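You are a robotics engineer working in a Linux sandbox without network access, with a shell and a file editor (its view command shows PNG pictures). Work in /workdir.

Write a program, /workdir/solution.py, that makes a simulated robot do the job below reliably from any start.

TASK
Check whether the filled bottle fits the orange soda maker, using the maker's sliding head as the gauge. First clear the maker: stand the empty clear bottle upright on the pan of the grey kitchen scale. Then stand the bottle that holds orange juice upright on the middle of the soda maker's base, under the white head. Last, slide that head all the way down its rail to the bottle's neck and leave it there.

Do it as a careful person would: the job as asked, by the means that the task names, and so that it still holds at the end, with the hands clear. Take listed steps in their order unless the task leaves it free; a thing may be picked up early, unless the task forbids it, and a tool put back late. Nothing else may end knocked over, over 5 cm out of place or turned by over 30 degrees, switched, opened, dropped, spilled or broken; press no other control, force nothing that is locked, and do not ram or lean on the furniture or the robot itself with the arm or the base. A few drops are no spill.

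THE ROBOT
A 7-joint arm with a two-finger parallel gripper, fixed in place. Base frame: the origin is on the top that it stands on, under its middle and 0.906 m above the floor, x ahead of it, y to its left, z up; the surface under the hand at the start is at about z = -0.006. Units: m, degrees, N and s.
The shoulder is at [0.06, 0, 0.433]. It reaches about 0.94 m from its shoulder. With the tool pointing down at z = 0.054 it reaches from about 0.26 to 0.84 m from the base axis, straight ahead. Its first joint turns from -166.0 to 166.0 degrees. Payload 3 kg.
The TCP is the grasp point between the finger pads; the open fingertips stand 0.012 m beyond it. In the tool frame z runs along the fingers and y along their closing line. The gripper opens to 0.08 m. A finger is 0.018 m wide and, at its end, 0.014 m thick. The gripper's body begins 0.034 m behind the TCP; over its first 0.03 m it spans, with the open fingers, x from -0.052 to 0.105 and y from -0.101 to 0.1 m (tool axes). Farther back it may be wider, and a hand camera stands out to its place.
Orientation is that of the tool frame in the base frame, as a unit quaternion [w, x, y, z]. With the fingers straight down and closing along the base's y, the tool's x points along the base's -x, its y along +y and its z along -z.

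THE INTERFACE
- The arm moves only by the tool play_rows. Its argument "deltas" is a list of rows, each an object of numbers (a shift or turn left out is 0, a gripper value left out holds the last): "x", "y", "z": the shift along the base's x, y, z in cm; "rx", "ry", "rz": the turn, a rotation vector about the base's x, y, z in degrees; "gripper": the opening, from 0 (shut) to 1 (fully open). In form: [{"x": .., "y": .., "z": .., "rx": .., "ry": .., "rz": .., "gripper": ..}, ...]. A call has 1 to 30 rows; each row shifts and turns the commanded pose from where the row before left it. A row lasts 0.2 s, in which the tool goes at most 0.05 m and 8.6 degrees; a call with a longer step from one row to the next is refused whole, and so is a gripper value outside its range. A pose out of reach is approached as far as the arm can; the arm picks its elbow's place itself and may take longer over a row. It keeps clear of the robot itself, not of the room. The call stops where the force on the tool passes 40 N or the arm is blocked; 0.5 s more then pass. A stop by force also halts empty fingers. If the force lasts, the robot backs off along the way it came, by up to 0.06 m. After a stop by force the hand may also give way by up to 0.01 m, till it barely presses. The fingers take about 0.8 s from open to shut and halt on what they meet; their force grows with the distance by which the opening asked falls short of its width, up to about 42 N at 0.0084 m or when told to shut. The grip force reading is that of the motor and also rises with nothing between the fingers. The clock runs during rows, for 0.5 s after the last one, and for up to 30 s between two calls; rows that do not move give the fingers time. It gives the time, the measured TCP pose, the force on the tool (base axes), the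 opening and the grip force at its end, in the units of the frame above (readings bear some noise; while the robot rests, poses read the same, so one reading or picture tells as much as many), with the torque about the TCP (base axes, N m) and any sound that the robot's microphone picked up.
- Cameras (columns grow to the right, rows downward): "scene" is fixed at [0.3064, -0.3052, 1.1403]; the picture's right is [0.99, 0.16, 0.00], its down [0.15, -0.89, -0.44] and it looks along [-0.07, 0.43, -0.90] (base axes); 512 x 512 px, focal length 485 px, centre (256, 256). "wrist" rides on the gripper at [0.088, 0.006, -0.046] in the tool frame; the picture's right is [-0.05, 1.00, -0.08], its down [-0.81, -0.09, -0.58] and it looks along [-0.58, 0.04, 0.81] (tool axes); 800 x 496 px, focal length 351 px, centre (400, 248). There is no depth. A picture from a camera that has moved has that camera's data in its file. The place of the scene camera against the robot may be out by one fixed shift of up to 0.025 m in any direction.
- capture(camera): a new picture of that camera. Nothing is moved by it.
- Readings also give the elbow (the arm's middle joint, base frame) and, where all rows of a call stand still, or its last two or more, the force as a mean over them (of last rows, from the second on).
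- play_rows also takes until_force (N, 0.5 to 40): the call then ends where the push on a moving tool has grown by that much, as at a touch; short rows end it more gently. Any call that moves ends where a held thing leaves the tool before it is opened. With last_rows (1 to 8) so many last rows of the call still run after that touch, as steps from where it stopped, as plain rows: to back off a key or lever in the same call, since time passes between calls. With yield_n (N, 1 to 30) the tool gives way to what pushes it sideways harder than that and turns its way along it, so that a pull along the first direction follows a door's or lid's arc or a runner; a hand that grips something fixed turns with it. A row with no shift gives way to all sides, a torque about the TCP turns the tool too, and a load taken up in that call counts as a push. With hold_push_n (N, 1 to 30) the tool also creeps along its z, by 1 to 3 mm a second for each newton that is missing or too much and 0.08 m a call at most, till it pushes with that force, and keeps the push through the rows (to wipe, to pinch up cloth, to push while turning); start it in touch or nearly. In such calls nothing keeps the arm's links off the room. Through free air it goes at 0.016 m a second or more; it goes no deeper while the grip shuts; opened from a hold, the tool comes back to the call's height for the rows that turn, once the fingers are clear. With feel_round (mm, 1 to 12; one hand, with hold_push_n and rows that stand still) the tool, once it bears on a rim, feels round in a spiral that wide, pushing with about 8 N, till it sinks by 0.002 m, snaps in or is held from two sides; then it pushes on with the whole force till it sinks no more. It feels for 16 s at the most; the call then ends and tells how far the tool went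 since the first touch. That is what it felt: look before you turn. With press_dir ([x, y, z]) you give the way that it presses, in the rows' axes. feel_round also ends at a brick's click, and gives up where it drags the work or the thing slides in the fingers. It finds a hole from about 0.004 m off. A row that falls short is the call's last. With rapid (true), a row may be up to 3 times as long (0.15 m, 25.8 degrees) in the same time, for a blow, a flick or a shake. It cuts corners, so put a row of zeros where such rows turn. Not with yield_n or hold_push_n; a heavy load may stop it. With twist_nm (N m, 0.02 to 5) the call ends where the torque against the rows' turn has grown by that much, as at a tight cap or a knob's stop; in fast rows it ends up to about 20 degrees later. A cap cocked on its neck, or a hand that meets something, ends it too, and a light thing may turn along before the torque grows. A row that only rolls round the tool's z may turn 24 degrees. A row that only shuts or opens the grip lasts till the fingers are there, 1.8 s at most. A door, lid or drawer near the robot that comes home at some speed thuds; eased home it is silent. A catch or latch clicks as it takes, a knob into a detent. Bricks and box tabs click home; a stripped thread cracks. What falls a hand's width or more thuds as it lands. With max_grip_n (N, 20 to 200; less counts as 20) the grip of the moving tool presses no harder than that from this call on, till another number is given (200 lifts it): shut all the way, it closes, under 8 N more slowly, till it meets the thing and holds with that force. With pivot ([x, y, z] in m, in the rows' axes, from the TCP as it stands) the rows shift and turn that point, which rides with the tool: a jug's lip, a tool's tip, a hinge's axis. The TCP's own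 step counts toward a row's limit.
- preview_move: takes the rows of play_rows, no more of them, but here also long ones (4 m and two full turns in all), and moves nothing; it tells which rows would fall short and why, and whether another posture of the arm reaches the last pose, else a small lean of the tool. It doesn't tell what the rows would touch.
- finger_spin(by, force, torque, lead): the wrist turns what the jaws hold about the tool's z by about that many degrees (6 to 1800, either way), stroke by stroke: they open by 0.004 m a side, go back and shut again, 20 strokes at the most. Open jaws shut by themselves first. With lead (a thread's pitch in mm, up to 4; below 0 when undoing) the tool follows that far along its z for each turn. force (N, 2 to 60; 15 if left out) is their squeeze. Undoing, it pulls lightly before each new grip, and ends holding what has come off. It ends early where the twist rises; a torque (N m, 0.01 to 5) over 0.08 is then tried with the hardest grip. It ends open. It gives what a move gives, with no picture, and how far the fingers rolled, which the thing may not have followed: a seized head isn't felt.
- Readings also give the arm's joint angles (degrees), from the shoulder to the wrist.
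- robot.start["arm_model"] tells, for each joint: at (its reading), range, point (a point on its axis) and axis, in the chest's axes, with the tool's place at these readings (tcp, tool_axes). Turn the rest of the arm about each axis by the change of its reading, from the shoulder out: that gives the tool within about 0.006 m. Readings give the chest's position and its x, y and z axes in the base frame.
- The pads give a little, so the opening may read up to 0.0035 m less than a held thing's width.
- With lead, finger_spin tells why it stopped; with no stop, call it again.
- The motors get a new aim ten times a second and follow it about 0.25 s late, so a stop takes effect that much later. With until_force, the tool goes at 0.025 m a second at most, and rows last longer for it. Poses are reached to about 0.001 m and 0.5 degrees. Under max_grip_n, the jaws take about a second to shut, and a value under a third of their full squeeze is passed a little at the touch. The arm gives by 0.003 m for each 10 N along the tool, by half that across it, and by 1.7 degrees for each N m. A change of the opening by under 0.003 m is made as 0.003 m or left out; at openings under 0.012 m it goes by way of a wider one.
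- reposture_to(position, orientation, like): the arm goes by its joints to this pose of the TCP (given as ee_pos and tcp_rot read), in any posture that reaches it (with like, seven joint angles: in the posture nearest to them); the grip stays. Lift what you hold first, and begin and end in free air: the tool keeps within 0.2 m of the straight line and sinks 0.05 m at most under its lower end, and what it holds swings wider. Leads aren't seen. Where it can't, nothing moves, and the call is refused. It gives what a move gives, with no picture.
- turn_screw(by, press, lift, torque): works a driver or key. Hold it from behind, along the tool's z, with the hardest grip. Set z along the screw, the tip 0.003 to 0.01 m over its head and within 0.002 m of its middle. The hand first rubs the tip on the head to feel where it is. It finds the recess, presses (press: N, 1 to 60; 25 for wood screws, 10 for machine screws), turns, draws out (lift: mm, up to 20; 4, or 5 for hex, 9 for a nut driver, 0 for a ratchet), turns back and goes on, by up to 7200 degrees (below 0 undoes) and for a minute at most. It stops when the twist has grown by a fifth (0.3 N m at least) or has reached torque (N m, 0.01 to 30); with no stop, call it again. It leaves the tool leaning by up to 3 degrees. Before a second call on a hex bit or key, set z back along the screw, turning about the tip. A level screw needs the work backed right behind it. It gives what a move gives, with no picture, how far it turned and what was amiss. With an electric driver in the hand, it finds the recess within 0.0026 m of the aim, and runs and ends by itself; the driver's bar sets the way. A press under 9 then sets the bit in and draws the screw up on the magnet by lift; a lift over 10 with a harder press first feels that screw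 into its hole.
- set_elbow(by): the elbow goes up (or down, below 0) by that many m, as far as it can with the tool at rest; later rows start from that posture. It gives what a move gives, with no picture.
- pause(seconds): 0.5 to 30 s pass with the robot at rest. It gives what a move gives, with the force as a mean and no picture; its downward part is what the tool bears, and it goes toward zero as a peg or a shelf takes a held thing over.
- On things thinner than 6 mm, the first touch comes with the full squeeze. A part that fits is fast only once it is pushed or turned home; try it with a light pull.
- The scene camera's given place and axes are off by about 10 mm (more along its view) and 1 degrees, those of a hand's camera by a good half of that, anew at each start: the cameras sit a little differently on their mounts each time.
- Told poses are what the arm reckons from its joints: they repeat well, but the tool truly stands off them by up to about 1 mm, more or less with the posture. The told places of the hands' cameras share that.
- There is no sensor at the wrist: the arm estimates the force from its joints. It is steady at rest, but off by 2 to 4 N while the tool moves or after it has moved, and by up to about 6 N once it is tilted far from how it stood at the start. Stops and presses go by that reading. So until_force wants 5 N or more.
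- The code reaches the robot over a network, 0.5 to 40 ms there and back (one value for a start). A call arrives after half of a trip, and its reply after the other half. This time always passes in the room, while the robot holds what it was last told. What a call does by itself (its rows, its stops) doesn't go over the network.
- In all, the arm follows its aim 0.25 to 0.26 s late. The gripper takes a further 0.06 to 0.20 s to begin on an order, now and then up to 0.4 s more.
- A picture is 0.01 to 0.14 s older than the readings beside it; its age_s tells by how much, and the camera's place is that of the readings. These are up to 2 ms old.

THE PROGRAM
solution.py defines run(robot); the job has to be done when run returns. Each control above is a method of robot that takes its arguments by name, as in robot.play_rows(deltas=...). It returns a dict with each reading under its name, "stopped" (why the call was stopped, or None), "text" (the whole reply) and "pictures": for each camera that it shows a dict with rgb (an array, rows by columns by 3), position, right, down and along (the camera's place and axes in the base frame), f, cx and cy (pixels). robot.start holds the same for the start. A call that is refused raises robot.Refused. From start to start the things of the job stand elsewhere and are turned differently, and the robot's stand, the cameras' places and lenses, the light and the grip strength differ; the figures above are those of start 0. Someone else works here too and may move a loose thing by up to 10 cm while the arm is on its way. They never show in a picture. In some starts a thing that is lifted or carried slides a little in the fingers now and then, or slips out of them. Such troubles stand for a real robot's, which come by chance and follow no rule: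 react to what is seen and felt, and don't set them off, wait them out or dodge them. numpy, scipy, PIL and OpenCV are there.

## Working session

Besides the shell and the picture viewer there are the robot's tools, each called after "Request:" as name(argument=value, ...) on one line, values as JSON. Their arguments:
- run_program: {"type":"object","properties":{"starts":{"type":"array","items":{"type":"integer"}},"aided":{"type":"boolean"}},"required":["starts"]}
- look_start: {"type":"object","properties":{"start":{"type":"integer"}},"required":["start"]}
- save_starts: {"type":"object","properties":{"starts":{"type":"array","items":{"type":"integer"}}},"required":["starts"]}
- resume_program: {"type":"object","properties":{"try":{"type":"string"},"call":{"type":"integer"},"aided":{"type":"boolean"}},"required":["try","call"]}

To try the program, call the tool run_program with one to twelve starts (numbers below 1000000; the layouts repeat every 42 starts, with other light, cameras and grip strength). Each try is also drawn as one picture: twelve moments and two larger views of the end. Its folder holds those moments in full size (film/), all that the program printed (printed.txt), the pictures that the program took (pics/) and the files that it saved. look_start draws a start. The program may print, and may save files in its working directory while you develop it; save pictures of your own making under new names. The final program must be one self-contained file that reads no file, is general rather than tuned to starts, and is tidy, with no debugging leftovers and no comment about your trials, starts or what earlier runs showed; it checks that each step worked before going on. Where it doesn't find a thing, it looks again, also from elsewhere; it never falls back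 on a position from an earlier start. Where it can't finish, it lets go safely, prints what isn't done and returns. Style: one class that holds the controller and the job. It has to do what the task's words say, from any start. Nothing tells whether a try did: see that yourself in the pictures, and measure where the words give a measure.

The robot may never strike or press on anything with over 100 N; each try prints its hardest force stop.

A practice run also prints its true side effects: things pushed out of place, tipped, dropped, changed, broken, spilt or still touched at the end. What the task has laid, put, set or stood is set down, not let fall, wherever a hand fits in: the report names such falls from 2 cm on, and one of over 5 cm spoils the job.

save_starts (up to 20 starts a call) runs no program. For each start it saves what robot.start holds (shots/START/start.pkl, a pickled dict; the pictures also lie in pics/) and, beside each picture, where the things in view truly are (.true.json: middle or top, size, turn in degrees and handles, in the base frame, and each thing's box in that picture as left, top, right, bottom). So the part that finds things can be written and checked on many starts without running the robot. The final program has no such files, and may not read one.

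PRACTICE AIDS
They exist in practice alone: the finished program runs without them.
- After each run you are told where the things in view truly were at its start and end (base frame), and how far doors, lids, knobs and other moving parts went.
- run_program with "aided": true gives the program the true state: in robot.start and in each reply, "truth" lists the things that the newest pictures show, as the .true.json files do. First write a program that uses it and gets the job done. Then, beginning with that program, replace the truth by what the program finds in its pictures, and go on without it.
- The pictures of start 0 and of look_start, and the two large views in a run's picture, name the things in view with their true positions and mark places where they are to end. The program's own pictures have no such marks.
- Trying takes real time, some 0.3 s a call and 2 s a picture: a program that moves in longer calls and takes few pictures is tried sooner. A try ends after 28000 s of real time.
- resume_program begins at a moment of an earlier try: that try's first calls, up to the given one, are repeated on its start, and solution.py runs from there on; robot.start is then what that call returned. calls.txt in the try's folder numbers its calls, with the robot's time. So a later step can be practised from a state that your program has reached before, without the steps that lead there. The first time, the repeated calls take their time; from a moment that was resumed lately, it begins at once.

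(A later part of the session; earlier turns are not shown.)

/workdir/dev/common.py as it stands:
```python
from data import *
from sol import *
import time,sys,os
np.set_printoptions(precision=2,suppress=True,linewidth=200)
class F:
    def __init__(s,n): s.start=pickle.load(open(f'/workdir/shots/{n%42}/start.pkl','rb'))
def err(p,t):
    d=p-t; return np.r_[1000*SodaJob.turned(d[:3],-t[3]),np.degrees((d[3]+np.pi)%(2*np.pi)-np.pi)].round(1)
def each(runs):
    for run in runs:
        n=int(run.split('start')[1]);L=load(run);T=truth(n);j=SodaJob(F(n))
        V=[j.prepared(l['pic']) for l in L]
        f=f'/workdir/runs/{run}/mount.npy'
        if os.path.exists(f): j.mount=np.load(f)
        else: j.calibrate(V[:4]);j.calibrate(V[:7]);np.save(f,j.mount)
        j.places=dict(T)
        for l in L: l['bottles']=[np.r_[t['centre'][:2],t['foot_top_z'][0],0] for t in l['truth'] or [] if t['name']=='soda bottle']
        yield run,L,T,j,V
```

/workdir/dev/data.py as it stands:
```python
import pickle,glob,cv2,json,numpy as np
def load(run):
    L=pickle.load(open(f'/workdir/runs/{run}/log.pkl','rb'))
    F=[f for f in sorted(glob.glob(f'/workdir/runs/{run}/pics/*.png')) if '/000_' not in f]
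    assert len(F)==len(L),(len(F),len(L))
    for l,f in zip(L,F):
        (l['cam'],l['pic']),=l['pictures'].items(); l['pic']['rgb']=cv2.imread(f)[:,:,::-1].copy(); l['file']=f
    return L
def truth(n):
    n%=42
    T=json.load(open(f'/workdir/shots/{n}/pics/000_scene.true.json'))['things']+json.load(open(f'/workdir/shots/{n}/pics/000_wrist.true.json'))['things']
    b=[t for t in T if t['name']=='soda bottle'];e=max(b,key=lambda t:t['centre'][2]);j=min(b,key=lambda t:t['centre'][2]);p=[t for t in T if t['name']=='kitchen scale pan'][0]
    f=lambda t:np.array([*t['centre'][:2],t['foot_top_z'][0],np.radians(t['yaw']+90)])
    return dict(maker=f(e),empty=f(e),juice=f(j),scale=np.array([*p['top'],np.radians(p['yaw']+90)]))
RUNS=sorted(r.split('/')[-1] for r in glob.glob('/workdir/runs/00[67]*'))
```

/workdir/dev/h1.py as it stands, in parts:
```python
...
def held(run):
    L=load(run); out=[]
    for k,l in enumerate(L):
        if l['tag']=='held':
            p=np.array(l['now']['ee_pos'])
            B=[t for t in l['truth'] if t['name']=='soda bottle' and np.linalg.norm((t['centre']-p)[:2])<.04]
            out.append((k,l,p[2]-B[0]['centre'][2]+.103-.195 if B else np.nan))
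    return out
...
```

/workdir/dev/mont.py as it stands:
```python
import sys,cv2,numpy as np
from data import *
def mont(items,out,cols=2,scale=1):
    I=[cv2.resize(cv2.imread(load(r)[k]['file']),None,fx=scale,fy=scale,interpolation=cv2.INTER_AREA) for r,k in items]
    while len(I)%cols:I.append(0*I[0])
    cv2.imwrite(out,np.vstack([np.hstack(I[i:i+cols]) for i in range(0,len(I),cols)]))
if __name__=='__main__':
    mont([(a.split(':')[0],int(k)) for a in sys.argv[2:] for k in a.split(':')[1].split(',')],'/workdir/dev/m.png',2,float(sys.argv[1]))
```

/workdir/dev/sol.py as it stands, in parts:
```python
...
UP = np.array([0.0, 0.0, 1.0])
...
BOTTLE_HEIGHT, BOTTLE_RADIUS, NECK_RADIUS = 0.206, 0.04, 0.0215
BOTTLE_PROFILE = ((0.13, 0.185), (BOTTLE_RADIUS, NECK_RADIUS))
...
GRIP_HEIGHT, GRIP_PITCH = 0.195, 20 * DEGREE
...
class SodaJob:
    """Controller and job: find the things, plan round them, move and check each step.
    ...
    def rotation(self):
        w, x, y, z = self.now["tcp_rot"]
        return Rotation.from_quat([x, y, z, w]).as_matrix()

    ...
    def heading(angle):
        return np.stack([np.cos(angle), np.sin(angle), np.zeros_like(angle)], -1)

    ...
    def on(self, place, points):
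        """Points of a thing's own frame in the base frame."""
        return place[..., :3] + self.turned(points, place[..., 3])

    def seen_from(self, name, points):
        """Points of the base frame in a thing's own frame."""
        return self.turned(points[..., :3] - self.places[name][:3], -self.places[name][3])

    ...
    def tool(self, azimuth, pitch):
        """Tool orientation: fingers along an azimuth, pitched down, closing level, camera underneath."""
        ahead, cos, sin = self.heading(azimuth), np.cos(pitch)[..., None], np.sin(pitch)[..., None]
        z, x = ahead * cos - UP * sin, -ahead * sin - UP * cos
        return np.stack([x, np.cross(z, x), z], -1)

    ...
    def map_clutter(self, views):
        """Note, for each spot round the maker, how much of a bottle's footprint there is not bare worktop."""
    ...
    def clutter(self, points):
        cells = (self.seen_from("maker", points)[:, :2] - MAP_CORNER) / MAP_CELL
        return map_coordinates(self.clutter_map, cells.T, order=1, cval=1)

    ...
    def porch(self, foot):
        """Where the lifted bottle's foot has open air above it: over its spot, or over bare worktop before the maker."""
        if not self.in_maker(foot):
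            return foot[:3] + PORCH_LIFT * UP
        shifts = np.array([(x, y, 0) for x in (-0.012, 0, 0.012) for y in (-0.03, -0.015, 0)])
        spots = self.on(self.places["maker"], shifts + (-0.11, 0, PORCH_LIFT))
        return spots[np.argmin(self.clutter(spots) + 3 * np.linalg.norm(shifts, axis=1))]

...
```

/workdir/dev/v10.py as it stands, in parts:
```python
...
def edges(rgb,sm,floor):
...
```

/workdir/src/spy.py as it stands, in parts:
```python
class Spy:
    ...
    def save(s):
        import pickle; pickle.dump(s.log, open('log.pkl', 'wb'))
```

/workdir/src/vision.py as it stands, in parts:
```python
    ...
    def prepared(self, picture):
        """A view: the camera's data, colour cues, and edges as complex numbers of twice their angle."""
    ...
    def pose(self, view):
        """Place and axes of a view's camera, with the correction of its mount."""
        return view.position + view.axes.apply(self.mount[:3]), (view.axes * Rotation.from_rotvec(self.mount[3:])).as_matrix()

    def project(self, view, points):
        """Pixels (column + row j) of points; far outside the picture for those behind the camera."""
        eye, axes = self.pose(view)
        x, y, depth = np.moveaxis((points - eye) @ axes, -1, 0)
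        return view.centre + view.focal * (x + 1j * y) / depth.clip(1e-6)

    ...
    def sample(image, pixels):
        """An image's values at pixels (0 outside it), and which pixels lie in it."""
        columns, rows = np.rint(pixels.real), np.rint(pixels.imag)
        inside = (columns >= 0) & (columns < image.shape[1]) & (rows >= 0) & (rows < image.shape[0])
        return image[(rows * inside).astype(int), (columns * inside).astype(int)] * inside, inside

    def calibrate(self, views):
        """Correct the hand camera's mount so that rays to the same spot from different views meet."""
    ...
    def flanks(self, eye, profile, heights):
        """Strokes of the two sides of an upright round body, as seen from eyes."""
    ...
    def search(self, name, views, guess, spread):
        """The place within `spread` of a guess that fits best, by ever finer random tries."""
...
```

Request:
run_program(starts=[52,53,54,55,56,57,58,59], aided=true)

```text
start 52: the program ran to its end; ended at 280 s after 193 calls; force stops 0; side effects: none; picture: runs/019_start52/film.png
truly, at the start (base frame, m): soda bottle middle [0.525, 0.401, 0.114], turned -85.0 degrees; soda bottle middle [0.397, 0.389, 0.098], turned -142.0 degrees; soda maker base top [0.525, 0.401, 0.011], turned -85.0 degrees; soda maker head middle [0.546, 0.403, 0.313], slid to 0.0004 (shut 0.0, open 0.075); citrus press lever middle [0.568, 0.203, 0.308], turned to 59.9 degrees (shut -8.0, open 70.0); kitchen window sash middle [0.774, -0.032, 0.48], slid to -0.0 (shut 0.0, open 0.305); churn crank middle [0.539, -0.016, 0.2], turned to -0.0 degrees (shut 0.0, open 360.0); soda maker gas button middle [0.649, 0.412, 0.358], slid to -0.0 (shut 0.0, open 0.003)
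truly, at the end (base frame, m): soda bottle middle [0.288, -0.16, 0.116], turned 145.0 degrees; soda bottle middle [0.524, 0.401, 0.114], turned -150.0 degrees; soda maker head middle [0.546, 0.403, 0.312], slid to 0.0005 (shut 0.0, open 0.075); citrus press lever middle [0.568, 0.203, 0.308], turned to 59.9 degrees (shut -8.0, open 70.0); kitchen window sash middle [0.774, -0.032, 0.48], slid to -0.0 (shut 0.0, open 0.305); churn crank middle [0.539, -0.016, 0.2], turned to -0.0 degrees (shut 0.0, open 360.0)
truly, parts that move: soda maker head slides from 0 (shut) to 75 (open) mm: 0.4 at the start, 0.4 to 0.5 on the way, 0.5 at the end; citrus press lever turns from -8 (shut) to 70 (open) degrees: 59.9 at the start, 59.9 to 59.9 on the way, 59.9 at the end; kitchen window sash slides from 0 (shut) to 305 (open) mm: -0 at the start, -0 to -0 on the way, -0 at the end; churn crank turns from 0 (shut) to 360 (open) degrees: -0 at the start, -0 to -0 on the way, -0 at the end; soda maker gas button slides from 0 (shut) to 3 (open) mm: -0 at the start, -0 to -0 on the way, -0 at the end; pepper mill crank turns from 0 (shut) to 360 (open) degrees: -0 at the start, -0 to -0 on the way, -0 at the end; stand mixer speed dial turns from 0 (shut) to 120 (open) degrees: 0 at the start, 0 to 0 on the way, 0 at the end; stand mixer head turns from 0 (shut) to 50 (open) degrees: -0 at the start, -0 to -0 on the way, -0 at the end
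Trouble: the empty bottle is not seen standing.
Trouble: the empty bottle is not seen standing. Done: the juice bottle fits the soda maker.

start 53: the program ran to its end; ended at 266 s after 170 calls; force stops 0; side effects: none; picture: runs/019_start53/film.png
truly, at the start (base frame, m): soda bottle middle [0.789, 0.069, 0.111], turned -133.0 degrees; kitchen scale pan top [0.241, -0.144, 0.01], turned -141.0 degrees; soda bottle middle [0.601, 0.064, 0.095], turned 107.0 degrees; soda maker base top [0.789, 0.069, 0.008], turned -133.0 degrees; soda maker head middle [0.804, 0.055, 0.309], slid to 0.0004 (shut 0.0, open 0.075); citrus press lever middle [0.708, -0.107, 0.304], turned to 59.9 degrees (shut -8.0, open 70.0); kitchen window sash middle [0.658, -0.405, 0.476], slid to -0.0 (shut 0.0, open 0.305); churn crank middle [0.522, -0.217, 0.196], turned to -0.0 degrees (shut 0.0, open 360.0)
truly, at the end (base frame, m): soda bottle middle [0.242, -0.142, 0.113], turned 120.0 degrees; soda bottle middle [0.787, 0.072, 0.111], turned 119.0 degrees; soda maker head middle [0.804, 0.055, 0.309], slid to 0.0005 (shut 0.0, open 0.075); citrus press lever middle [0.708, -0.107, 0.304], turned to 59.9 degrees (shut -8.0, open 70.0); churn crank middle [0.522, -0.217, 0.196], turned to -0.0 degrees (shut 0.0, open 360.0)
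truly, parts that move: soda maker head slides from 0 (shut) to 75 (open) mm: 0.4 at the start, 0.4 to 0.5 on the way, 0.5 at the end; citrus press lever turns from -8 (shut) to 70 (open) degrees: 59.9 at the start, 59.9 to 59.9 on the way, 59.9 at the end; kitchen window sash slides from 0 (shut) to 305 (open) mm: -0 at the start, -0 to -0 on the way, -0 at the end; churn crank turns from 0 (shut) to 360 (open) degrees: -0 at the start, -0 to -0 on the way, -0 at the end; pepper mill crank turns from 0 (shut) to 360 (open) degrees: -0 at the start, -0 to -0 on the way, -0 at the end; jar sealer door turns from 0 (shut) to 110 (open) degrees: 0 at the start, 0 to 0 on the way, 0 at the end; soda maker gas button slides from 0 (shut) to 3 (open) mm: -0 at the start, -0 to -0 on the way, -0 at the end; stand mixer speed dial turns from 0 (shut) to 120 (open) degrees: 0 at the start, 0 to 0 on the way, 0 at the end
 Done: the juice bottle fits the soda maker.

start 54: the program ran to its end; ended at 247 s after 166 calls; force stops 0; side effects: none; picture: runs/019_start54/film.png
truly, at the start (base frame, m): soda bottle middle [0.49, 0.352, 0.118], turned -80.0 degrees; kitchen scale pan top [0.264, -0.216, 0.017], turned -83.0 degrees; soda bottle middle [0.348, 0.33, 0.102], turned -163.0 degrees; soda maker base top [0.49, 0.352, 0.015], turned -80.0 degrees; soda maker head middle [0.511, 0.356, 0.316], slid to 0.0004 (shut 0.0, open 0.075); stand mixer head middle [0.479, 0.589, 0.285], turned to -0.0 degrees (shut 0.0, open 50.0); stand mixer speed dial middle [0.552, 0.514, 0.287], turned to 0.0 degrees (shut 0.0, open 120.0); soda maker gas button middle [0.613, 0.374, 0.362], slid to -0.0 (shut 0.0, open 0.003)
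truly, at the end (base frame, m): soda bottle middle [0.264, -0.217, 0.12], turned 142.0 degrees; kitchen scale pan top [0.264, -0.216, 0.017], turned -83.0 degrees; soda bottle middle [0.492, 0.351, 0.118], turned -171.0 degrees; soda maker head middle [0.511, 0.356, 0.316], slid to 0.0005 (shut 0.0, open 0.075); citrus press lever middle [0.545, 0.161, 0.311], turned to 59.9 degrees (shut -8.0, open 70.0); kitchen window sash middle [0.742, -0.061, 0.484], slid to -0.0 (shut 0.0, open 0.305); churn crank middle [0.578, -0.061, 0.204], turned to -0.0 degrees (shut 0.0, open 360.0)
truly, parts that move: soda maker head slides from 0 (shut) to 75 (open) mm: 0.4 at the start, 0.4 to 0.5 on the way, 0.5 at the end; stand mixer head turns from 0 (shut) to 50 (open) degrees: -0 at the start, -0 to -0 on the way, -0 at the end; stand mixer speed dial turns from 0 (shut) to 120 (open) degrees: 0 at the start, 0 to 0 on the way, 0 at the end; soda maker gas button slides from 0 (shut) to 3 (open) mm: -0 at the start, -0 to -0 on the way, -0 at the end; citrus press lever turns from -8 (shut) to 70 (open) degrees: 59.9 at the start, 59.9 to 59.9 on the way, 59.9 at the end; kitchen window sash slides from 0 (shut) to 305 (open) mm: -0 at the start, -0 to -0 on the way, -0 at the end; churn crank turns from 0 (shut) to 360 (open) degrees: -0 at the start, -0 to -0 on the way, -0 at the end; pepper mill crank turns from 0 (shut) to 360 (open) degrees: -0 at the start, -0 to -0 on the way, -0 at the end
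 Done: the juice bottle fits the soda maker.

start 55: the program ran to its end; ended at 191 s after 125 calls; force stops 0; side effects: none; picture: runs/019_start55/film.png
truly, at the start (base frame, m): soda bottle middle [0.251, 0.466, 0.115], turned -56.0 degrees; kitchen scale pan top [0.478, -0.118, 0.014], turned -42.0 degrees; soda bottle middle [0.261, 0.253, 0.099], turned 117.0 degrees; soda maker base top [0.251, 0.466, 0.012], turned -56.0 degrees; soda maker head middle [0.269, 0.478, 0.313], slid to 0.0008 (shut 0.0, open 0.075); kitchen window sash middle [0.731, 0.339, 0.481], slid to -0.0 (shut 0.0, open 0.305); kitchen window lock middle [0.73, 0.339, 0.703], turned to 0.0 degrees (shut 0.0, open 90.0); citrus press lever middle [0.43, 0.374, 0.308], turned to 59.9 degrees (shut -8.0, open 70.0); churn crank middle [0.586, 0.244, 0.201], turned to -0.0 degrees (shut 0.0, open 360.0)
truly, at the end (base frame, m): soda bottle middle [0.479, -0.117, 0.117], turned -146.0 degrees; kitchen scale pan top [0.478, -0.118, 0.014], turned -42.0 degrees; soda bottle middle [0.254, 0.464, 0.115], turned 170.0 degrees; soda maker base top [0.251, 0.466, 0.012], turned -56.0 degrees; soda maker head middle [0.269, 0.478, 0.313], slid to 0.0009 (shut 0.0, open 0.075); citrus press lever middle [0.43, 0.374, 0.308], turned to 59.9 degrees (shut -8.0, open 70.0); churn crank middle [0.586, 0.244, 0.201], turned to -0.0 degrees (shut 0.0, open 360.0)
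truly, parts that move: soda maker head slides from 0 (shut) to 75 (open) mm: 0.8 at the start, 0.8 to 0.9 on the way, 0.9 at the end; kitchen window sash slides from 0 (shut) to 305 (open) mm: -0 at the start, -0 to -0 on the way, -0 at the end; kitchen window lock turns from 0 (shut) to 90 (open) degrees: 0 at the start, 0 to 0 on the way, 0 at the end; citrus press lever turns from -8 (shut) to 70 (open) degrees: 59.9 at the start, 59.9 to 59.9 on the way, 59.9 at the end; churn crank turns from 0 (shut) to 360 (open) degrees: -0 at the start, -0 to -0 on the way, -0 at the end; soda maker gas button slides from 0 (shut) to 3 (open) mm: -0 at the start, -0 to -0 on the way, -0 at the end; stand mixer speed dial turns from 0 (shut) to 120 (open) degrees: 0 at the start, 0 to 0 on the way, 0 at the end; stand mixer head turns from 0 (shut) to 50 (open) degrees: -0 at the start, -0 to -0 on the way, -0 at the end
 Done: the juice bottle fits the soda maker.

start 56: the program ran to its end; ended at 240 s after 159 calls; force stops 0; side effects: none; picture: runs/019_start56/film.png
truly, at the start (base frame, m): soda bottle middle [0.423, 0.431, 0.11], turned -89.0 degrees; kitchen scale pan top [0.265, -0.137, 0.009], turned -98.0 degrees; soda bottle middle [0.274, 0.428, 0.094], turned 12.0 degrees; soda maker base top [0.423, 0.431, 0.007], turned -89.0 degrees; soda maker head middle [0.445, 0.432, 0.308], slid to 0.0004 (shut 0.0, open 0.075); citrus press lever middle [0.516, 0.254, 0.303], turned to 59.9 degrees (shut -8.0, open 70.0); kitchen window sash middle [0.727, 0.037, 0.475], slid to -0.0 (shut 0.0, open 0.305); soda maker gas button middle [0.548, 0.433, 0.353], slid to -0.0 (shut 0.0, open 0.003); churn crank middle [0.595, 0.013, 0.195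], turned to -0.0 degrees (shut 0.0, open 360.0); soda maker middle [0.478, 0.432, 0.171], turned -89.0 degrees
truly, at the end (base frame, m): soda bottle middle [0.267, -0.135, 0.112], turned 123.0 degrees; kitchen scale pan top [0.265, -0.137, 0.009], turned -98.0 degrees; soda bottle middle [0.421, 0.43, 0.11], turned 11.0 degrees; soda maker base top [0.423, 0.431, 0.007], turned -89.0 degrees; soda maker head middle [0.445, 0.432, 0.308], slid to 0.0005 (shut 0.0, open 0.075); kitchen window sash middle [0.727, 0.037, 0.475], slid to -0.0 (shut 0.0, open 0.305); citrus press lever middle [0.516, 0.254, 0.303], turned to 59.9 degrees (shut -8.0, open 70.0); churn crank middle [0.595, 0.013, 0.195], turned to -0.0 degrees (shut 0.0, open 360.0); pepper mill crank middle [0.554, -0.16, 0.145], turned to -0.0 degrees (shut 0.0, open 360.0)
truly, parts that move: soda maker head slides from 0 (shut) to 75 (open) mm: 0.4 at the start, 0.4 to 0.5 on the way, 0.5 at the end; citrus press lever turns from -8 (shut) to 70 (open) degrees: 59.9 at the start, 59.9 to 59.9 on the way, 59.9 at the end; kitchen window sash slides from 0 (shut) to 305 (open) mm: -0 at the start, -0 to -0 on the way, -0 at the end; soda maker gas button slides from 0 (shut) to 3 (open) mm: -0 at the start, -0 to -0 on the way, -0 at the end; churn crank turns from 0 (shut) to 360 (open) degrees: -0 at the start, -0 to -0 on the way, -0 at the end; stand mixer speed dial turns from 0 (shut) to 120 (open) degrees: 0 at the start, 0 to 0 on the way, 0 at the end; stand mixer head turns from 0 (shut) to 50 (open) degrees: -0 at the start, -0 to -0 on the way, -0 at the end; pepper mill crank turns from 0 (shut) to 360 (open) degrees: -0 at the start, -0 to -0 on the way, -0 at the end
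 Done: the juice bottle fits the soda maker.

start 57: the program ran to its end; ended at 187 s after 121 calls; force stops 0; side effects: none; picture: runs/019_start57/film.png
truly, at the start (base frame, m): soda bottle middle [0.602, -0.088, 0.114], turned -136.0 degrees; kitchen scale pan top [0.038, -0.308, 0.013], turned -150.0 degrees; soda bottle middle [0.404, -0.111, 0.098], turned 79.0 degrees; soda maker base top [0.602, -0.088, 0.011], turned -136.0 degrees; soda maker head middle [0.617, -0.103, 0.312], slid to 0.0004 (shut 0.0, open 0.075)
truly, at the end (base frame, m): soda bottle middle [0.04, -0.302, 0.116], turned 84.0 degrees; kitchen scale pan top [0.038, -0.308, 0.013], turned -150.0 degrees; soda bottle middle [0.6, -0.086, 0.114], turned 119.0 degrees; soda maker head middle [0.617, -0.103, 0.312], slid to 0.0005 (shut 0.0, open 0.075); citrus press lever middle [0.504, -0.274, 0.307], turned to 59.9 degrees (shut -8.0, open 70.0); soda maker gas button middle [0.689, -0.177, 0.358], slid to -0.0 (shut 0.0, open 0.003); stand mixer speed dial middle [0.76, -0.046, 0.283], turned to 0.0 degrees (shut 0.0, open 120.0); stand mixer head middle [0.766, 0.058, 0.281], turned to -0.0 degrees (shut 0.0, open 50.0)
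truly, parts that move: soda maker head slides from 0 (shut) to 75 (open) mm: 0.4 at the start, 0.4 to 0.5 on the way, 0.5 at the end; stand mixer head turns from 0 (shut) to 50 (open) degrees: -0 at the start, -0 to -0 on the way, -0 at the end; soda maker gas button slides from 0 (shut) to 3 (open) mm: -0 at the start, -0 to -0 on the way, -0 at the end; citrus press lever turns from -8 (shut) to 70 (open) degrees: 59.9 at the start, 59.9 to 59.9 on the way, 59.9 at the end; churn crank turns from 0 (shut) to 360 (open) degrees: -0 at the start, -0 to -0 on the way, -0 at the end; kitchen window sash slides from 0 (shut) to 305 (open) mm: -0 at the start, -0 to -0 on the way, -0 at the end; stand mixer speed dial turns from 0 (shut) to 120 (open) degrees: 0 at the start, 0 to 0 on the way, 0 at the end; pepper mill crank turns from 0 (shut) to 360 (open) degrees: -0 at the start, -0 to -0 on the way, -0 at the end
 Done: the juice bottle fits the soda maker.

start 58: the program ran to its end; ended at 231 s after 153 calls; force stops 0; side effects: none; picture: runs/019_start58/film.png
truly, at the start (base frame, m): soda bottle middle [0.499, 0.349, 0.116], turned -83.0 degrees; kitchen scale pan top [0.288, -0.211, 0.015], turned -98.0 degrees; soda bottle middle [0.351, 0.277, 0.1], turned -25.0 degrees; soda maker base top [0.499, 0.349, 0.013], turned -83.0 degrees; soda maker head middle [0.52, 0.351, 0.314], slid to 0.0004 (shut 0.0, open 0.075); stand mixer head middle [0.493, 0.584, 0.283], turned to -0.0 degrees (shut 0.0, open 50.0); stand mixer speed dial middle [0.566, 0.51, 0.285], turned to 0.0 degrees (shut 0.0, open 120.0); soda maker gas button middle [0.623, 0.364, 0.36], slid to -0.0 (shut 0.0, open 0.003); stand mixer beater middle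 [0.412, 0.584, 0.128], turned to 0.0 degrees (shut 0.0, open 180.0)
truly, at the end (base frame, m): soda bottle middle [0.287, -0.213, 0.118], turned 155.0 degrees; kitchen scale pan top [0.288, -0.211, 0.015], turned -98.0 degrees; soda bottle middle [0.499, 0.349, 0.116], turned -2.0 degrees; soda maker head middle [0.52, 0.351, 0.314], slid to 0.0005 (shut 0.0, open 0.075); citrus press lever middle [0.566, 0.167, 0.309], turned to 59.9 degrees (shut -8.0, open 70.0); kitchen window sash middle [0.759, -0.065, 0.481], slid to -0.0 (shut 0.0, open 0.305); churn crank middle [0.641, -0.057, 0.202], turned to -0.0 degrees (shut 0.0, open 360.0)
truly, parts that move: soda maker head slides from 0 (shut) to 75 (open) mm: 0.4 at the start, 0.4 to 0.5 on the way, 0.5 at the end; stand mixer head turns from 0 (shut) to 50 (open) degrees: -0 at the start, -0 to -0 on the way, -0 at the end; stand mixer speed dial turns from 0 (shut) to 120 (open) degrees: 0 at the start, 0 to 0 on the way, 0 at the end; soda maker gas button slides from 0 (shut) to 3 (open) mm: -0 at the start, -0 to -0 on the way, -0 at the end; stand mixer beater turns from 0 (shut) to 180 (open) degrees: 0 at the start, 0 to 0 on the way, 0 at the end; citrus press lever turns from -8 (shut) to 70 (open) degrees: 59.9 at the start, 59.9 to 59.9 on the way, 59.9 at the end; kitchen window sash slides from 0 (shut) to 305 (open) mm: -0 at the start, -0 to -0 on the way, -0 at the end; churn crank turns from 0 (shut) to 360 (open) degrees: -0 at the start, -0 to -0 on the way, -0 at the end
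 Done: the juice bottle fits the soda maker.

start 59: the program ran to its end; ended at 233 s after 151 calls; force stops 0; side effects: none; picture: runs/019_start59/film.png
truly, at the start (base frame, m): soda bottle middle [0.599, -0.042, 0.114], turned -125.0 degrees; kitchen scale pan top [0.064, -0.3, 0.013], turned -138.0 degrees; soda bottle middle [0.421, -0.04, 0.098], turned 98.0 degrees; soda maker base top [0.599, -0.042, 0.011], turned -125.0 degrees; soda maker head middle [0.616, -0.054, 0.312], slid to 0.0004 (shut 0.0, open 0.075); kitchen window sash middle [0.523, -0.517, 0.479], slid to -0.0 (shut 0.0, open 0.305); churn crank middle [0.35, -0.362, 0.2], turned to -0.0 degrees (shut 0.0, open 360.0); pepper mill crank middle [0.261, -0.528, 0.15], turned to -0.0 degrees (shut 0.0, open 360.0); citrus press lever middle [0.533, -0.215, 0.307], turned to 59.9 degrees (shut -8.0, open 70.0); butter churn middle [0.382, -0.334, 0.088], turned -138.0 degrees; pepper mill middle [0.291, -0.495, 0.063], turned -132.0 degrees
truly, at the end (base frame, m): soda bottle middle [0.072, -0.302, 0.116], turned 84.0 degrees; kitchen scale pan top [0.064, -0.3, 0.013], turned -138.0 degrees; soda bottle middle [0.598, -0.04, 0.114], turned 138.0 degrees; soda maker head middle [0.616, -0.054, 0.312], slid to 0.0005 (shut 0.0, open 0.075); citrus press lever middle [0.533, -0.215, 0.307], turned to 59.9 degrees (shut -8.0, open 70.0); soda maker gas button middle [0.701, -0.114, 0.358], slid to -0.0 (shut 0.0, open 0.003); stand mixer speed dial middle [0.761, 0.04, 0.283], turned to 0.0 degrees (shut 0.0, open 120.0); stand mixer head middle [0.756, 0.144, 0.281], turned to -0.0 degrees (shut 0.0, open 50.0)
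truly, parts that move: soda maker head slides from 0 (shut) to 75 (open) mm: 0.4 at the start, 0.4 to 0.5 on the way, 0.5 at the end; kitchen window sash slides from 0 (shut) to 305 (open) mm: -0 at the start, -0 to -0 on the way, -0 at the end; churn crank turns from 0 (shut) to 360 (open) degrees: -0 at the start, -0 to -0 on the way, -0 at the end; pepper mill crank turns from 0 (shut) to 360 (open) degrees: -0 at the start, -0 to -0 on the way, -0 at the end; citrus press lever turns from -8 (shut) to 70 (open) degrees: 59.9 at the start, 59.9 to 59.9 on the way, 59.9 at the end; soda maker gas button slides from 0 (shut) to 3 (open) mm: -0 at the start, -0 to -0 on the way, -0 at the end; stand mixer speed dial turns from 0 (shut) to 120 (open) degrees: 0 at the start, 0 to 0 on the way, 0 at the end; stand mixer head turns from 0 (shut) to 50 (open) degrees: -0 at the start, -0 to -0 on the way, -0 at the end
 Done: the juice bottle fits the soda maker.
```

```bash
cd /workdir/dev; grep -E "SEARCH|capture|Trouble|TRUTH" ../runs/019_start52/trace.txt | cut -c1-120 | grep -B14 -A12 -m1 Trouble; cat > h3.py <<'E'
from common import *
import glob
def sets():
  for run in sorted(r.split('/')[-1] for r in glob.glob('/workdir/runs/01[89]*')):
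    n=int(run.split('start')[1]);L=load(run);j=SodaJob(F(n)); f=f'/workdir/runs/{run}/mount.npy'
    V=[j.prepared(l['pic']) for l in L[:1 if os.path.exists(f) else 7]]
    if not os.path.exists(f): j.calibrate(V[:4]);j.calibrate(V); np.save(f,j.mount)
    j.mount=np.load(f); G=[]; prev=-9
    for k,l in enumerate(L):
        if l['tag'] in('held','ref','slid'):
            p=np.array(l['now']['ee_pos'])
            B=[t for t in l['truth'] if t['name']=='soda bottle' and np.linalg.norm((t['centre']-p)[:2])<.04]
            if k!=prev+1: G.append([])
            prev=k
            if B: G[-1].append((k,l['tag'],l['now'],l['pic'],p[2]-B[0]['centre'][2]+.103-.195))
    yield run,j,G
if __name__=='__main__':
    pickle.dump([(r,j.mount,G) for r,j,G in sets()],open('/tmp/held.pkl','wb'))
E
python h3.py
cat > h4.py <<'E'
from common import *
def wall(self,view):
    heights=np.arange(0.07,0.135,0.0005)
    points=BOTTLE_RADIUS*self.heading(np.arange(0,2*np.pi,0.1))+(heights-GRIP_HEIGHT)[:,None,None]*UP
    pixels=self.project(view,self.position+points@self.tool(0,GRIP_PITCH)@self.rotation.T)
    shade,inside=self.sample(np.log(view.rgb[...,1]+8.),pixels)
    steps=cv2.GaussianBlur(np.diff(shade,axis=0)*inside[1:]*inside[:-1],(0,0),float(sys.argv[1]))
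    return np.tanh(steps/float(sys.argv[2]))
E=[]
for run,m,G in pickle.load(open('/tmp/held.pkl','rb')):
    j=SodaJob(F(int(run.split('start')[1])));j.mount=m
    for g in G:
        W=[]
        for k,tag,now,pic,s in g:
            if now['ee_pos'][2]>.25: break
            j.now=now
            axes = Rotation.from_matrix(np.column_stack([pic[key] for key in ("right", "down", "along")]))
            v=SimpleNamespace(rgb=pic['rgb'],position=np.array(pic['position']),axes=axes,focal=pic['f'],centre=complex(pic['cx']-.5,pic['cy']-.5))
            W.append((k,s,wall(j,v)))
        for a in W[:2]:
            for b in W:
                if b[0]<=a[0]: continue
                r,c=(a,b) if b[1]>a[1]-.003 else (b,a)
                sh=np.arange(-4,46); f=np.array([(r[2]*np.roll(c[2],i,0)).sum() for i in sh])/np.sqrt((r[2]**2).sum()*(c[2]**2).sum())
                t=(c[1]-r[1])*1e3; e=sh[f.argmax()]/2
                E.append((t,e,f[sh<=8].max(),f[sh>10].max()))
                if abs(t-e)>3.5: print(run,r[0],c[0],'true %.0f est %.0f near %.2f far %.2f'%E[-1])
E=np.array(E); N=E[E[:,0]<4];P=E[E[:,0]>6]
print(len(N),len(P),'neg margin',np.sort(N[:,2]-N[:,3])[:6],'pos margin',np.sort(P[:,3]-P[:,2])[:6])
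E
python h4.py 1.5 0.02
```

```text
   capture 26 wrist clear_maker/inspect_scale/seek/look_at
   SEARCH empty 1 0.012 [ 0.2885 -0.1591  0.019   0.    ] [0.27 0.  ] err [0.5 0.9 6. ]
   capture 27 wrist clear_maker/inspect_scale/seek/look_at
   SEARCH empty 1 0.012 [ 0.2863 -0.1527  0.019   0.    ] [0.16 0.  ] err [-1.7  7.3  6. ]
   SEARCH empty 2 0.13 [ 0.2881 -0.159   0.019   0.    ] [0.23 0.  ] err [0.1 1.  6. ]
   capture 28 wrist clear_maker/inspect_scale/seek/look_at
   SEARCH empty 1 0.012 [ 0.2883 -0.1586  0.019   0.    ] [0.25 0.  ] err [0.3 1.4 6. ]
   SEARCH empty 3 0.13 [ 0.2882 -0.1588  0.019   0.    ] [0.24 0.  ] err [0.2 1.2 6. ]
   capture 29 wrist clear_maker/inspect_scale/seek/look_at
   SEARCH empty 1 0.012 [ 0.2885 -0.1599  0.019   0.    ] [0.18 0.  ] err [0.5 0.1 6. ]
   SEARCH empty 3 0.13 [ 0.2881 -0.1588  0.019   0.    ] [0.22 0.  ] err [0.1 1.2 6. ]
   capture 30 wrist clear_maker/inspect_scale/seek/look_at
   SEARCH empty 1 0.012 [ 0.2879 -0.1585  0.019   0.    ] [0.24 0.  ] err [-0.1  1.5  6. ]
   SEARCH empty 3 0.13 [ 0.2878 -0.1585  0.019   0.    ] [0.23 0.  ] err [-0.2  1.5  6. ]
Trouble: the empty bottle is not seen standing.
   capture 31 wrist load_maker/pick/look_at
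   SEARCH juice 1 0.012 [0.3807 0.2538 0.001  0.    ] [0.7  0.53] err [-1.3 -0.2  6. ]
   SEARCH maker 1 0.012 [0.5194 0.3985 0.017  0.1005] [0.7  0.64] err [-5.6 -2.5  6. ]
   capture 32 wrist load_maker/pick/peek
   SEARCH juice 1 0.012 [0.38   0.2543 0.001  0.    ] [0.55 0.8 ] err [-2.   0.3  6. ]
   SEARCH juice 2 0.009 [0.3803 0.2542 0.001  0.    ] [0.63 0.66] err [-1.7  0.2  6. ]
   capture 33 wrist slid
   capture 34 wrist ref
      TRUTH bottle [0.384 0.254 0.109] tilt 0
      TRUTH bottle [0.382 0.255 0.132] tilt 0
   capture 35 wrist held
      TRUTH bottle [0.394 0.3   0.131] tilt 0
019_start52 10 9 true 7 est 2 near 0.23 far 0.19
019_start52 11 9 true 8 est 0 near 0.11 far 0.09
019_start52 12 9 true 8 est 19 near 0.08 far 0.09
019_start52 13 9 true 8 est 16 near 0.06 far 0.14
019_start52 14 9 true 7 est 14 near 0.08 far 0.09
019_start52 19 18 true 13 est 0 near 0.23 far 0.08
019_start52 20 18 true 13 est -0 near 0.17 far 0.07
019_start52 21 18 true 12 est -1 near 0.19 far 0.11
019_start52 34 33 true 13 est 2 near 0.22 far 0.13
019_start52 35 33 true 12 est -2 near 0.09 far 0.07
019_start52 37 33 true 11 est 2 near 0.16 far 0.07
019_start52 38 33 true 12 est 2 near 0.14 far 0.03
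019_start53 15 14 true 12 est 4 near 0.30 far 0.12
019_start53 16 14 true 11 est -0 near 0.23 far 0.05
019_start53 22 21 true 11 est 0 near 0.25 far 0.14
019_start53 23 21 true 11 est 4 near 0.14 far 0.11
019_start53 24 21 true 11 est 3 near 0.16 far 0.11
019_start53 32 31 true 12 est 2 near 0.41 far 0.20
019_start53 33 31 true 12 est -0 near 0.26 far 0.11
019_start53 34 31 true 12 est 6 near 0.13 far 0.18
019_start53 35 31 true 11 est -2 near 0.23 far 0.21
019_start53 36 31 true 12 est 8 near 0.06 far 0.10
019_start54 11 10 true 9 est 2 near 0.26 far 0.23
019_start54 14 10 true 8 est 14 near 0.17 far 0.23
019_start54 21 19 true 12 est 6 near 0.08 far 0.08
019_start54 32 31 true 17 est 2 near 0.28 far 0.09
019_start54 33 31 true 17 est -2 near 0.30 far 0.03
019_start54 35 31 true 17 est 7 near 0.08 far 0.09
019_start55 20 19 true 17 est 3 near 0.39 far 0.16
019_start55 21 19 true 17 est -2 near 0.33 far 0.11
019_start55 22 19 true 18 est -2 near 0.21 far 0.11
019_start55 23 19 true 17 est 12 near 0.09 far 0.16
019_start56 12 9 true 7 est 2 near 0.17 far 0.03
019_start56 13 9 true 7 est -2 near 0.08 far 0.02
019_start56 14 9 true 7 est 0 near 0.08 far 0.04
019_start56 10 13 true 1 est 8 near 0.10 far 0.11
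019_start56 10 14 true 1 est 6 near 0.07 far 0.12
019_start56 29 28 true 7 est 1 near 0.37 far 0.24
019_start56 30 28 true 6 est -2 near 0.21 far 0.11
019_start56 31 28 true 6 est 0 near 0.30 far 0.13
019_start56 32 28 true 6 est 0 near 0.20 far 0.09
019_start56 33 28 true 6 est 0 near 0.19 far 0.12
019_start57 10 9 true 11 est 2 near 0.14 far 0.05
019_start57 11 9 true 11 est -2 near 0.06 far 0.03
019_start57 12 9 true 12 est -2 near 0.06 far 0.03
019_start57 20 19 true 17 est 4 near 0.26 far 0.19
019_start57 22 19 true 16 est 0 near 0.14 far 0.12
019_start58 10 9 true 8 est 0 near 0.27 far 0.03
019_start58 11 9 true 9 est -2 near 0.18 far 0.06
019_start58 18 17 true 12 est 4 near 0.19 far 0.17
019_start58 19 17 true 12 est 16 near 0.10 far 0.18
019_start58 28 27 true 10 est 4 near 0.27 far 0.03
019_start58 29 27 true 10 est 4 near 0.14 far 0.05
019_start58 30 27 true 11 est 0 near 0.10 far 0.05
019_start58 32 27 true 10 est -1 near 0.19 far 0.03
019_start58 28 32 true 0 est 12 near 0.05 far 0.06
019_start59 17 16 true 14 est 0 near 0.09 far 0.06
019_start59 30 26 true 16 est 11 near 0.04 far 0.10
171 94 neg margin [-0.05 -0.01 -0.    0.01  0.01  0.02] pos margin [-0.27 -0.24 -0.24 -0.23 -0.22 -0.21]
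```

```bash
cd /workdir/dev; python mont.py 0.6 019_start56:9,10,13,29 019_start58:9,10,28,32
```

```text
(no output)
```

View /workdir/dev/m.png

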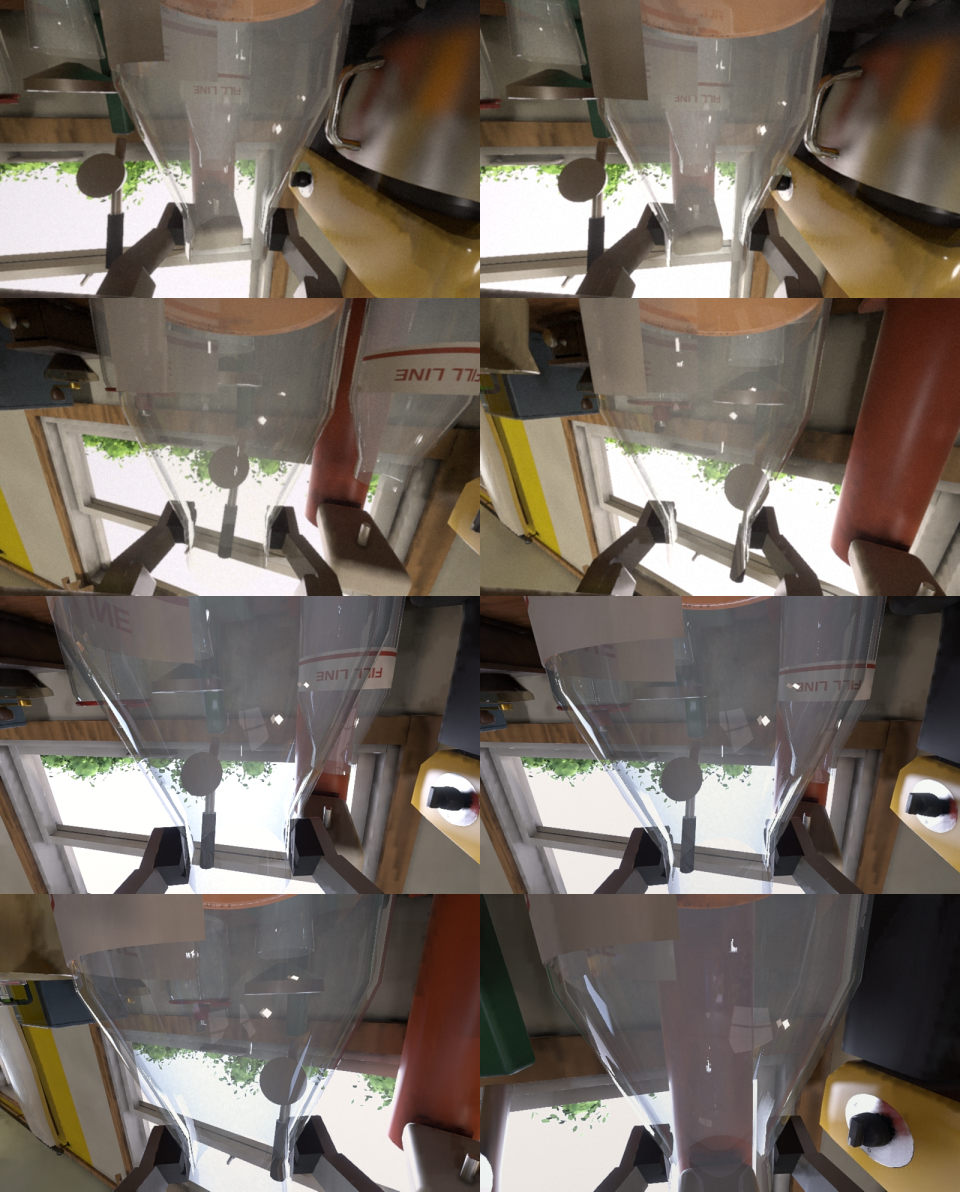

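```bash
cd /workdir/dev; cat > h5.py <<'E'
from common import *
S=np.arange(-0.02,0.04,0.0005)
def prof(self,view):
    up=self.rotation@self.tool(0,GRIP_PITCH).T
    eye=(self.pose(view)[0]-self.position)@up+(GRIP_HEIGHT+S)[:,None]*UP
    st=self.flanks(eye,BOTTLE_PROFILE,np.linspace(0.137,0.175,40))-(GRIP_HEIGHT+S)[:,None,None,None]*UP
    ends=self.project(view,self.position+st@up.T)
    out=[]
    for sh in range(3):
        e=self.sample(view.edges[sh],ends.mean(2))[0]*-np.exp(-2j*np.angle(ends[...,1]-ends[...,0]))
        out.append((e.real.clip(0)**4).reshape(len(S),2,-1).mean(2))
    return np.array(out)
def wall(self,view):
    heights=np.arange(0.1,0.135,0.0005)
    points=BOTTLE_RADIUS*self.heading(np.pi+np.arange(-.8,.8,0.04))+(heights-GRIP_HEIGHT)[:,None,None]*UP
    pixels=self.project(view,self.position+points@self.tool(0,GRIP_PITCH)@self.rotation.T)
    shade,inside=self.sample(np.log(view.rgb[...,1]+8.),pixels)
    return np.tanh(cv2.GaussianBlur(np.diff(shade,axis=0)*inside[1:]*inside[:-1],(0,0),1)/0.04)
D=[]
for run,m,G in pickle.load(open('/tmp/held.pkl','rb')):
    j=SodaJob(F(int(run.split('start')[1])));j.mount=m; j.prepared(load(run)[0]['pic'])
    for gi,g in enumerate(G):
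        W=[]
        for k,tag,now,pic,s in g:
            if now['ee_pos'][2]>.25: break
            j.now=now; v=j.prepared(pic)
            W.append((k,s,prof(j,v),wall(j,v)))
        D.append((run,gi==len(G)-2,W))
pickle.dump(D,open('/tmp/prof.pkl','wb'))
E
python h5.py; cat > h6.py <<'E'
import pickle,numpy as np
np.set_printoptions(precision=2,suppress=True,linewidth=200)
D=pickle.load(open('/tmp/prof.pkl','rb'))
def pairs():
  for run,emp,W in D:
    for a in W[:2]:
        for b in W:
            if b[0]>a[0]:
                r,c=(a,b) if b[1]>a[1]-.003 else (b,a); yield run,emp,r,c,(c[1]-r[1])*1e3
for sh in range(3):
    E=[]
    for run,emp,r,c,t in pairs():
        sft=np.arange(-16,56); est=[]
        for side in (0,1):
            a=r[2][sh][:,side];b=c[2][sh][:,side];a=a-a.mean();b=b-b.mean()
            f=np.correlate(b,a,'full')[len(a)-1+sft]; est.append(sft[f.argmax()]/2)
        E.append((t,np.mean(est)))
    E=np.array(E);N=E[E[:,0]<4];P=E[E[:,0]>9]
    print(sh,len(N),len(P),'neg',np.sort(N[:,1])[-10:],'pos',np.sort(P[:,1])[:10])
E=[]
for run,emp,r,c,t in pairs():
    if emp:
        sh=np.arange(-4,46); f=np.array([(r[3]*np.roll(c[3],i,0)).sum() for i in sh])/np.sqrt((r[3]**2).sum()*(c[3]**2).sum())
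        E.append((t,f[sh<=10].max()))
E=np.array(E);print('label neg',np.sort(E[E[:,0]<4,1])[:10],'pos',np.sort(E[E[:,0]>7,1])[-10:])
E
python h6.py
```

```text
0 171 66 neg [2.   2.25 2.25 2.25 2.25 2.5  2.5  2.75 2.75 3.25] pos [5.   5.25 5.25 5.5  5.75 6.   6.5  6.75 6.75 7.  ]
1 171 66 neg [1.75 1.75 1.75 1.75 2.   2.   2.   2.5  2.5  3.25] pos [6.5  6.75 6.75 7.5  7.5  8.   8.5  9.5  9.75 9.75]
2 171 66 neg [1.75 2.   2.   2.25 2.25 2.5  3.   3.   3.25 4.25] pos [5.5  6.   6.5  7.25 7.5  7.75 8.   8.5  8.5  9.75]
label neg [0.31 0.33 0.37 0.38 0.39 0.42 0.49 0.53 0.6  0.64] pos [0.11 0.12 0.16 0.16 0.17 0.18 0.19 0.21 0.21 0.22]
```

```bash
cd /workdir/dev; cat > z1.py <<'E'
from common import *
import glob
def run_truth(L):
    T={}
    for l in L[:7]:
        for t in l['truth'] or []:
            if t['name']=='soda bottle': T['empty' if t['foot_top_z'][0]>.004 else 'juice']=np.r_[t['centre'][:2],t['foot_top_z'][0],np.radians(t['yaw']+90)]
            if t['name']=='kitchen scale pan': T['scale']=np.r_[t['top'],np.radians(t['yaw']+90)]
    T['maker']=T['empty']; return T
def surveys(part=0,of=1):
    seen=set();R=[]
    for f in sorted(glob.glob('/workdir/runs/0[12]*/log.pkl'))[::-1]:
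        run=f.split('/')[-2];n=int(run.split('start')[1])
        if n not in seen and run>='012': seen.add(n);R.append((run,n))
    for run,n in R[part::of]:
        L=load(run)
        if not L[0]['truth']: continue
        j=SodaJob(F(n));V=[j.prepared(l['pic']) for l in L[:7]]; f=f'/workdir/runs/{run}/mount.npy'
        if not os.path.exists(f): j.calibrate(V[:4]);j.calibrate(V); np.save(f,j.mount)
        j.mount=np.load(f); yield run,L,run_truth(L),j,V
if __name__=='__main__':
    out=[]
    for run,L,T,j,V in surveys(int(sys.argv[1]),2):
        j.places=dict(T); r={}
        r['maker']=j.search('maker',V,T['maker']+(.005,-.005,.004,.02),(0.02,0.02,0.016,0.1)); dz=r['maker'][2]-T['maker'][2]
        lv=j.level; j.level=lambda p:p[:,2]
        for n in('scale','empty','juice'): r[n]=j.search(n,V,T[n]+(0,0,dz,0),(.01,.01,.009,.03*(n=='scale')))
        j.level=lv; j.map_clutter(V)
        sh=np.array([(x,y,0) for x in(-.122,-.11,-.098) for y in (-.03,-.015,0)])
        out.append((run,{n:err(r[n],np.r_[T[n][:3],T['maker'][3]])[:3] for n in r},err(j.search('maker',V,T['maker'],(.012,.012,0,.05)),T['maker']),j.clutter(j.on(T['maker'],sh)),j.seen_from('maker',j.porch(T['maker']))))
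    pickle.dump(out,open(f'/tmp/z{sys.argv[1]}.pkl','wb'))
E
(OMP_NUM_THREADS=1 python z1.py 0 & OMP_NUM_THREADS=1 python z1.py 1; wait); python - <<'E'
import pickle,numpy as np
np.set_printoptions(precision=2,suppress=True,linewidth=200)
O=pickle.load(open('/tmp/z0.pkl','rb'))+pickle.load(open('/tmp/z1.pkl','rb'));print(len(O))
Z=[]
for n in O[0][1]:
    E=np.array([o[1][n] for o in O]);print(n,'mean',E.mean(0),'sd',E.std(0),'min',E.min(0),'max',E.max(0));Z.append(E[:,2])
E=np.array([o[2] for o in O]);print('maker z true','mean',E.mean(0),'sd',E.std(0),'min',E.min(0),'max',E.max(0))
Z=np.array(Z)
for s,m in(('median4',np.median(Z,0)),('median3',np.median(Z[1:],0))):print(s,m.mean(),m.std(),m.min(),m.max())
print(sorted((round(o[4][0],3),round(o[4][1],3),round(o[3].min(),2),round(o[3][:6].min(),2)) for o in O if o[4][0]>-.105 or o[3][:6].min()>.1).__repr__().replace('np.float64',''))
print(np.median([o[3] for o in O],0))
E
```

```text
52
maker mean [-0.7  -0.01 -0.02] sd [1.1  0.93 2.16] min [-3.2 -2.1 -6.5] max [1.8 3.7 6.1]
scale mean [0.02 0.16 0.22] sd [0.65 0.7  2.04] min [-1.5 -2.3 -6.6] max [1.6 1.8 5.3]
empty mean [-0.13  0.18  1.6 ] sd [0.9  0.77 1.63] min [-3.2 -1.8 -4. ] max [1.7 2.  5.1]
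juice mean [-0.01  0.05  1.09] sd [0.6  0.71 1.89] min [-1.2 -1.3 -5.3] max [1.3 1.8 5.4]
maker z true mean [-0.76 -0.1   0.   -0.26] sd [1.29 0.83 0.   0.33] min [-6.2 -2.1  0.  -0.9] max [1.8 2.1 0.  0.4]
median4 0.8605769230769231 1.867210397132515 -5.9 5.199999999999999
median3 1.1346153846153846 1.8315487997640576 -5.3 5.3
[((-0.122), (-0.0), np.float32(0.12), np.float32(0.12)), ((-0.122), (0.0), np.float32(0.13), np.float32(0.13)), ((-0.122), (0.0), np.float32(0.13), np.float32(0.13)), ((-0.122), (0.0), np.float32(0.13), np.float32(0.13)), ((-0.122), (0.0), np.float32(0.14), np.float32(0.14))]
[0.03 0.04 0.03 0.09 0.09 0.08 0.19 0.19 0.19]
```

```bash
cd /workdir/dev; cat > z2.py <<'E'
from z1 import *
O={o[0]:o for o in pickle.load(open('/tmp/z0.pkl','rb'))+pickle.load(open('/tmp/z1.pkl','rb'))}
for run,L,T,j,V in surveys(int(sys.argv[1]),2):
    if abs(O[run][1]['maker'][2])<2.8 and abs(O[run][2][0])<3.5: continue
    j.places=dict(T); s=run+' z %s '%np.array([O[run][1][n][2] for n in O[run][1]]); m0=j.mount.copy()
    P=[j.prepared(l['pic']) for l in L if 'peek' in l['tag']]
    for W in (P[:1],P[:4]):
        j.calibrate(V+W)
        r=j.search('maker',V,T['maker'],(0.02,0.02,0.016,0.1)); q=j.search('scale',V,T['scale'],(.01,.01,.009,.03))
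        s+=' | dm %s maker %s scale z %.1f'%((j.mount-m0)[:3]*1e3,err(r,T['maker'])[:3],err(q,T['scale'])[2])
    print(s,flush=True)
E
(OMP_NUM_THREADS=1 python z2.py 0 & OMP_NUM_THREADS=1 python z2.py 1; wait)
```

```text
019_start54 z [4.7 5.3 5.1 5.4]  | dm [-0.62  0.17  0.04] maker [-2.  -0.1  4.9] scale z 5.0 | dm [-0.52  0.19  0.19] maker [-2.2 -0.3  4.5] scale z 5.1
019_start53 z [-6.5 -6.6 -4.  -5.3]  | dm [-0.04  1.73 -7.37] maker [-2.5  1.   1.5] scale z 0.8 | dm [ 0.25  3.33 -6.02] maker [-2.6  1.   0.6] scale z -0.3
019_start52 z [6.1 2.2 4.4 5. ]  | dm [ 1.4  -0.4   1.32] maker [-3.  -0.7  2.7] scale z 2.2 | dm [ 1.4  -0.31  0.73] maker [-2.7 -0.7  3.3] scale z 2.7
018_start51 z [3.  2.2 4.1 4. ]  | dm [ 0.02 -0.86  0.91] maker [-1.5 -0.7  2.3] scale z 1.2 | dm [ 1.36 -0.7   1.95] maker [-1.3 -0.5  1.1] scale z 1.0
013_start11 z [-6.4 -2.8 -0.4 -1.8]  | dm [ 0.24  1.51 -2.9 ] maker [-2.9  3.4 -4.4] scale z 0.8 | dm [-0.06  2.03 -3.34] maker [-2.9  2.6 -3.5] scale z 1.9
```

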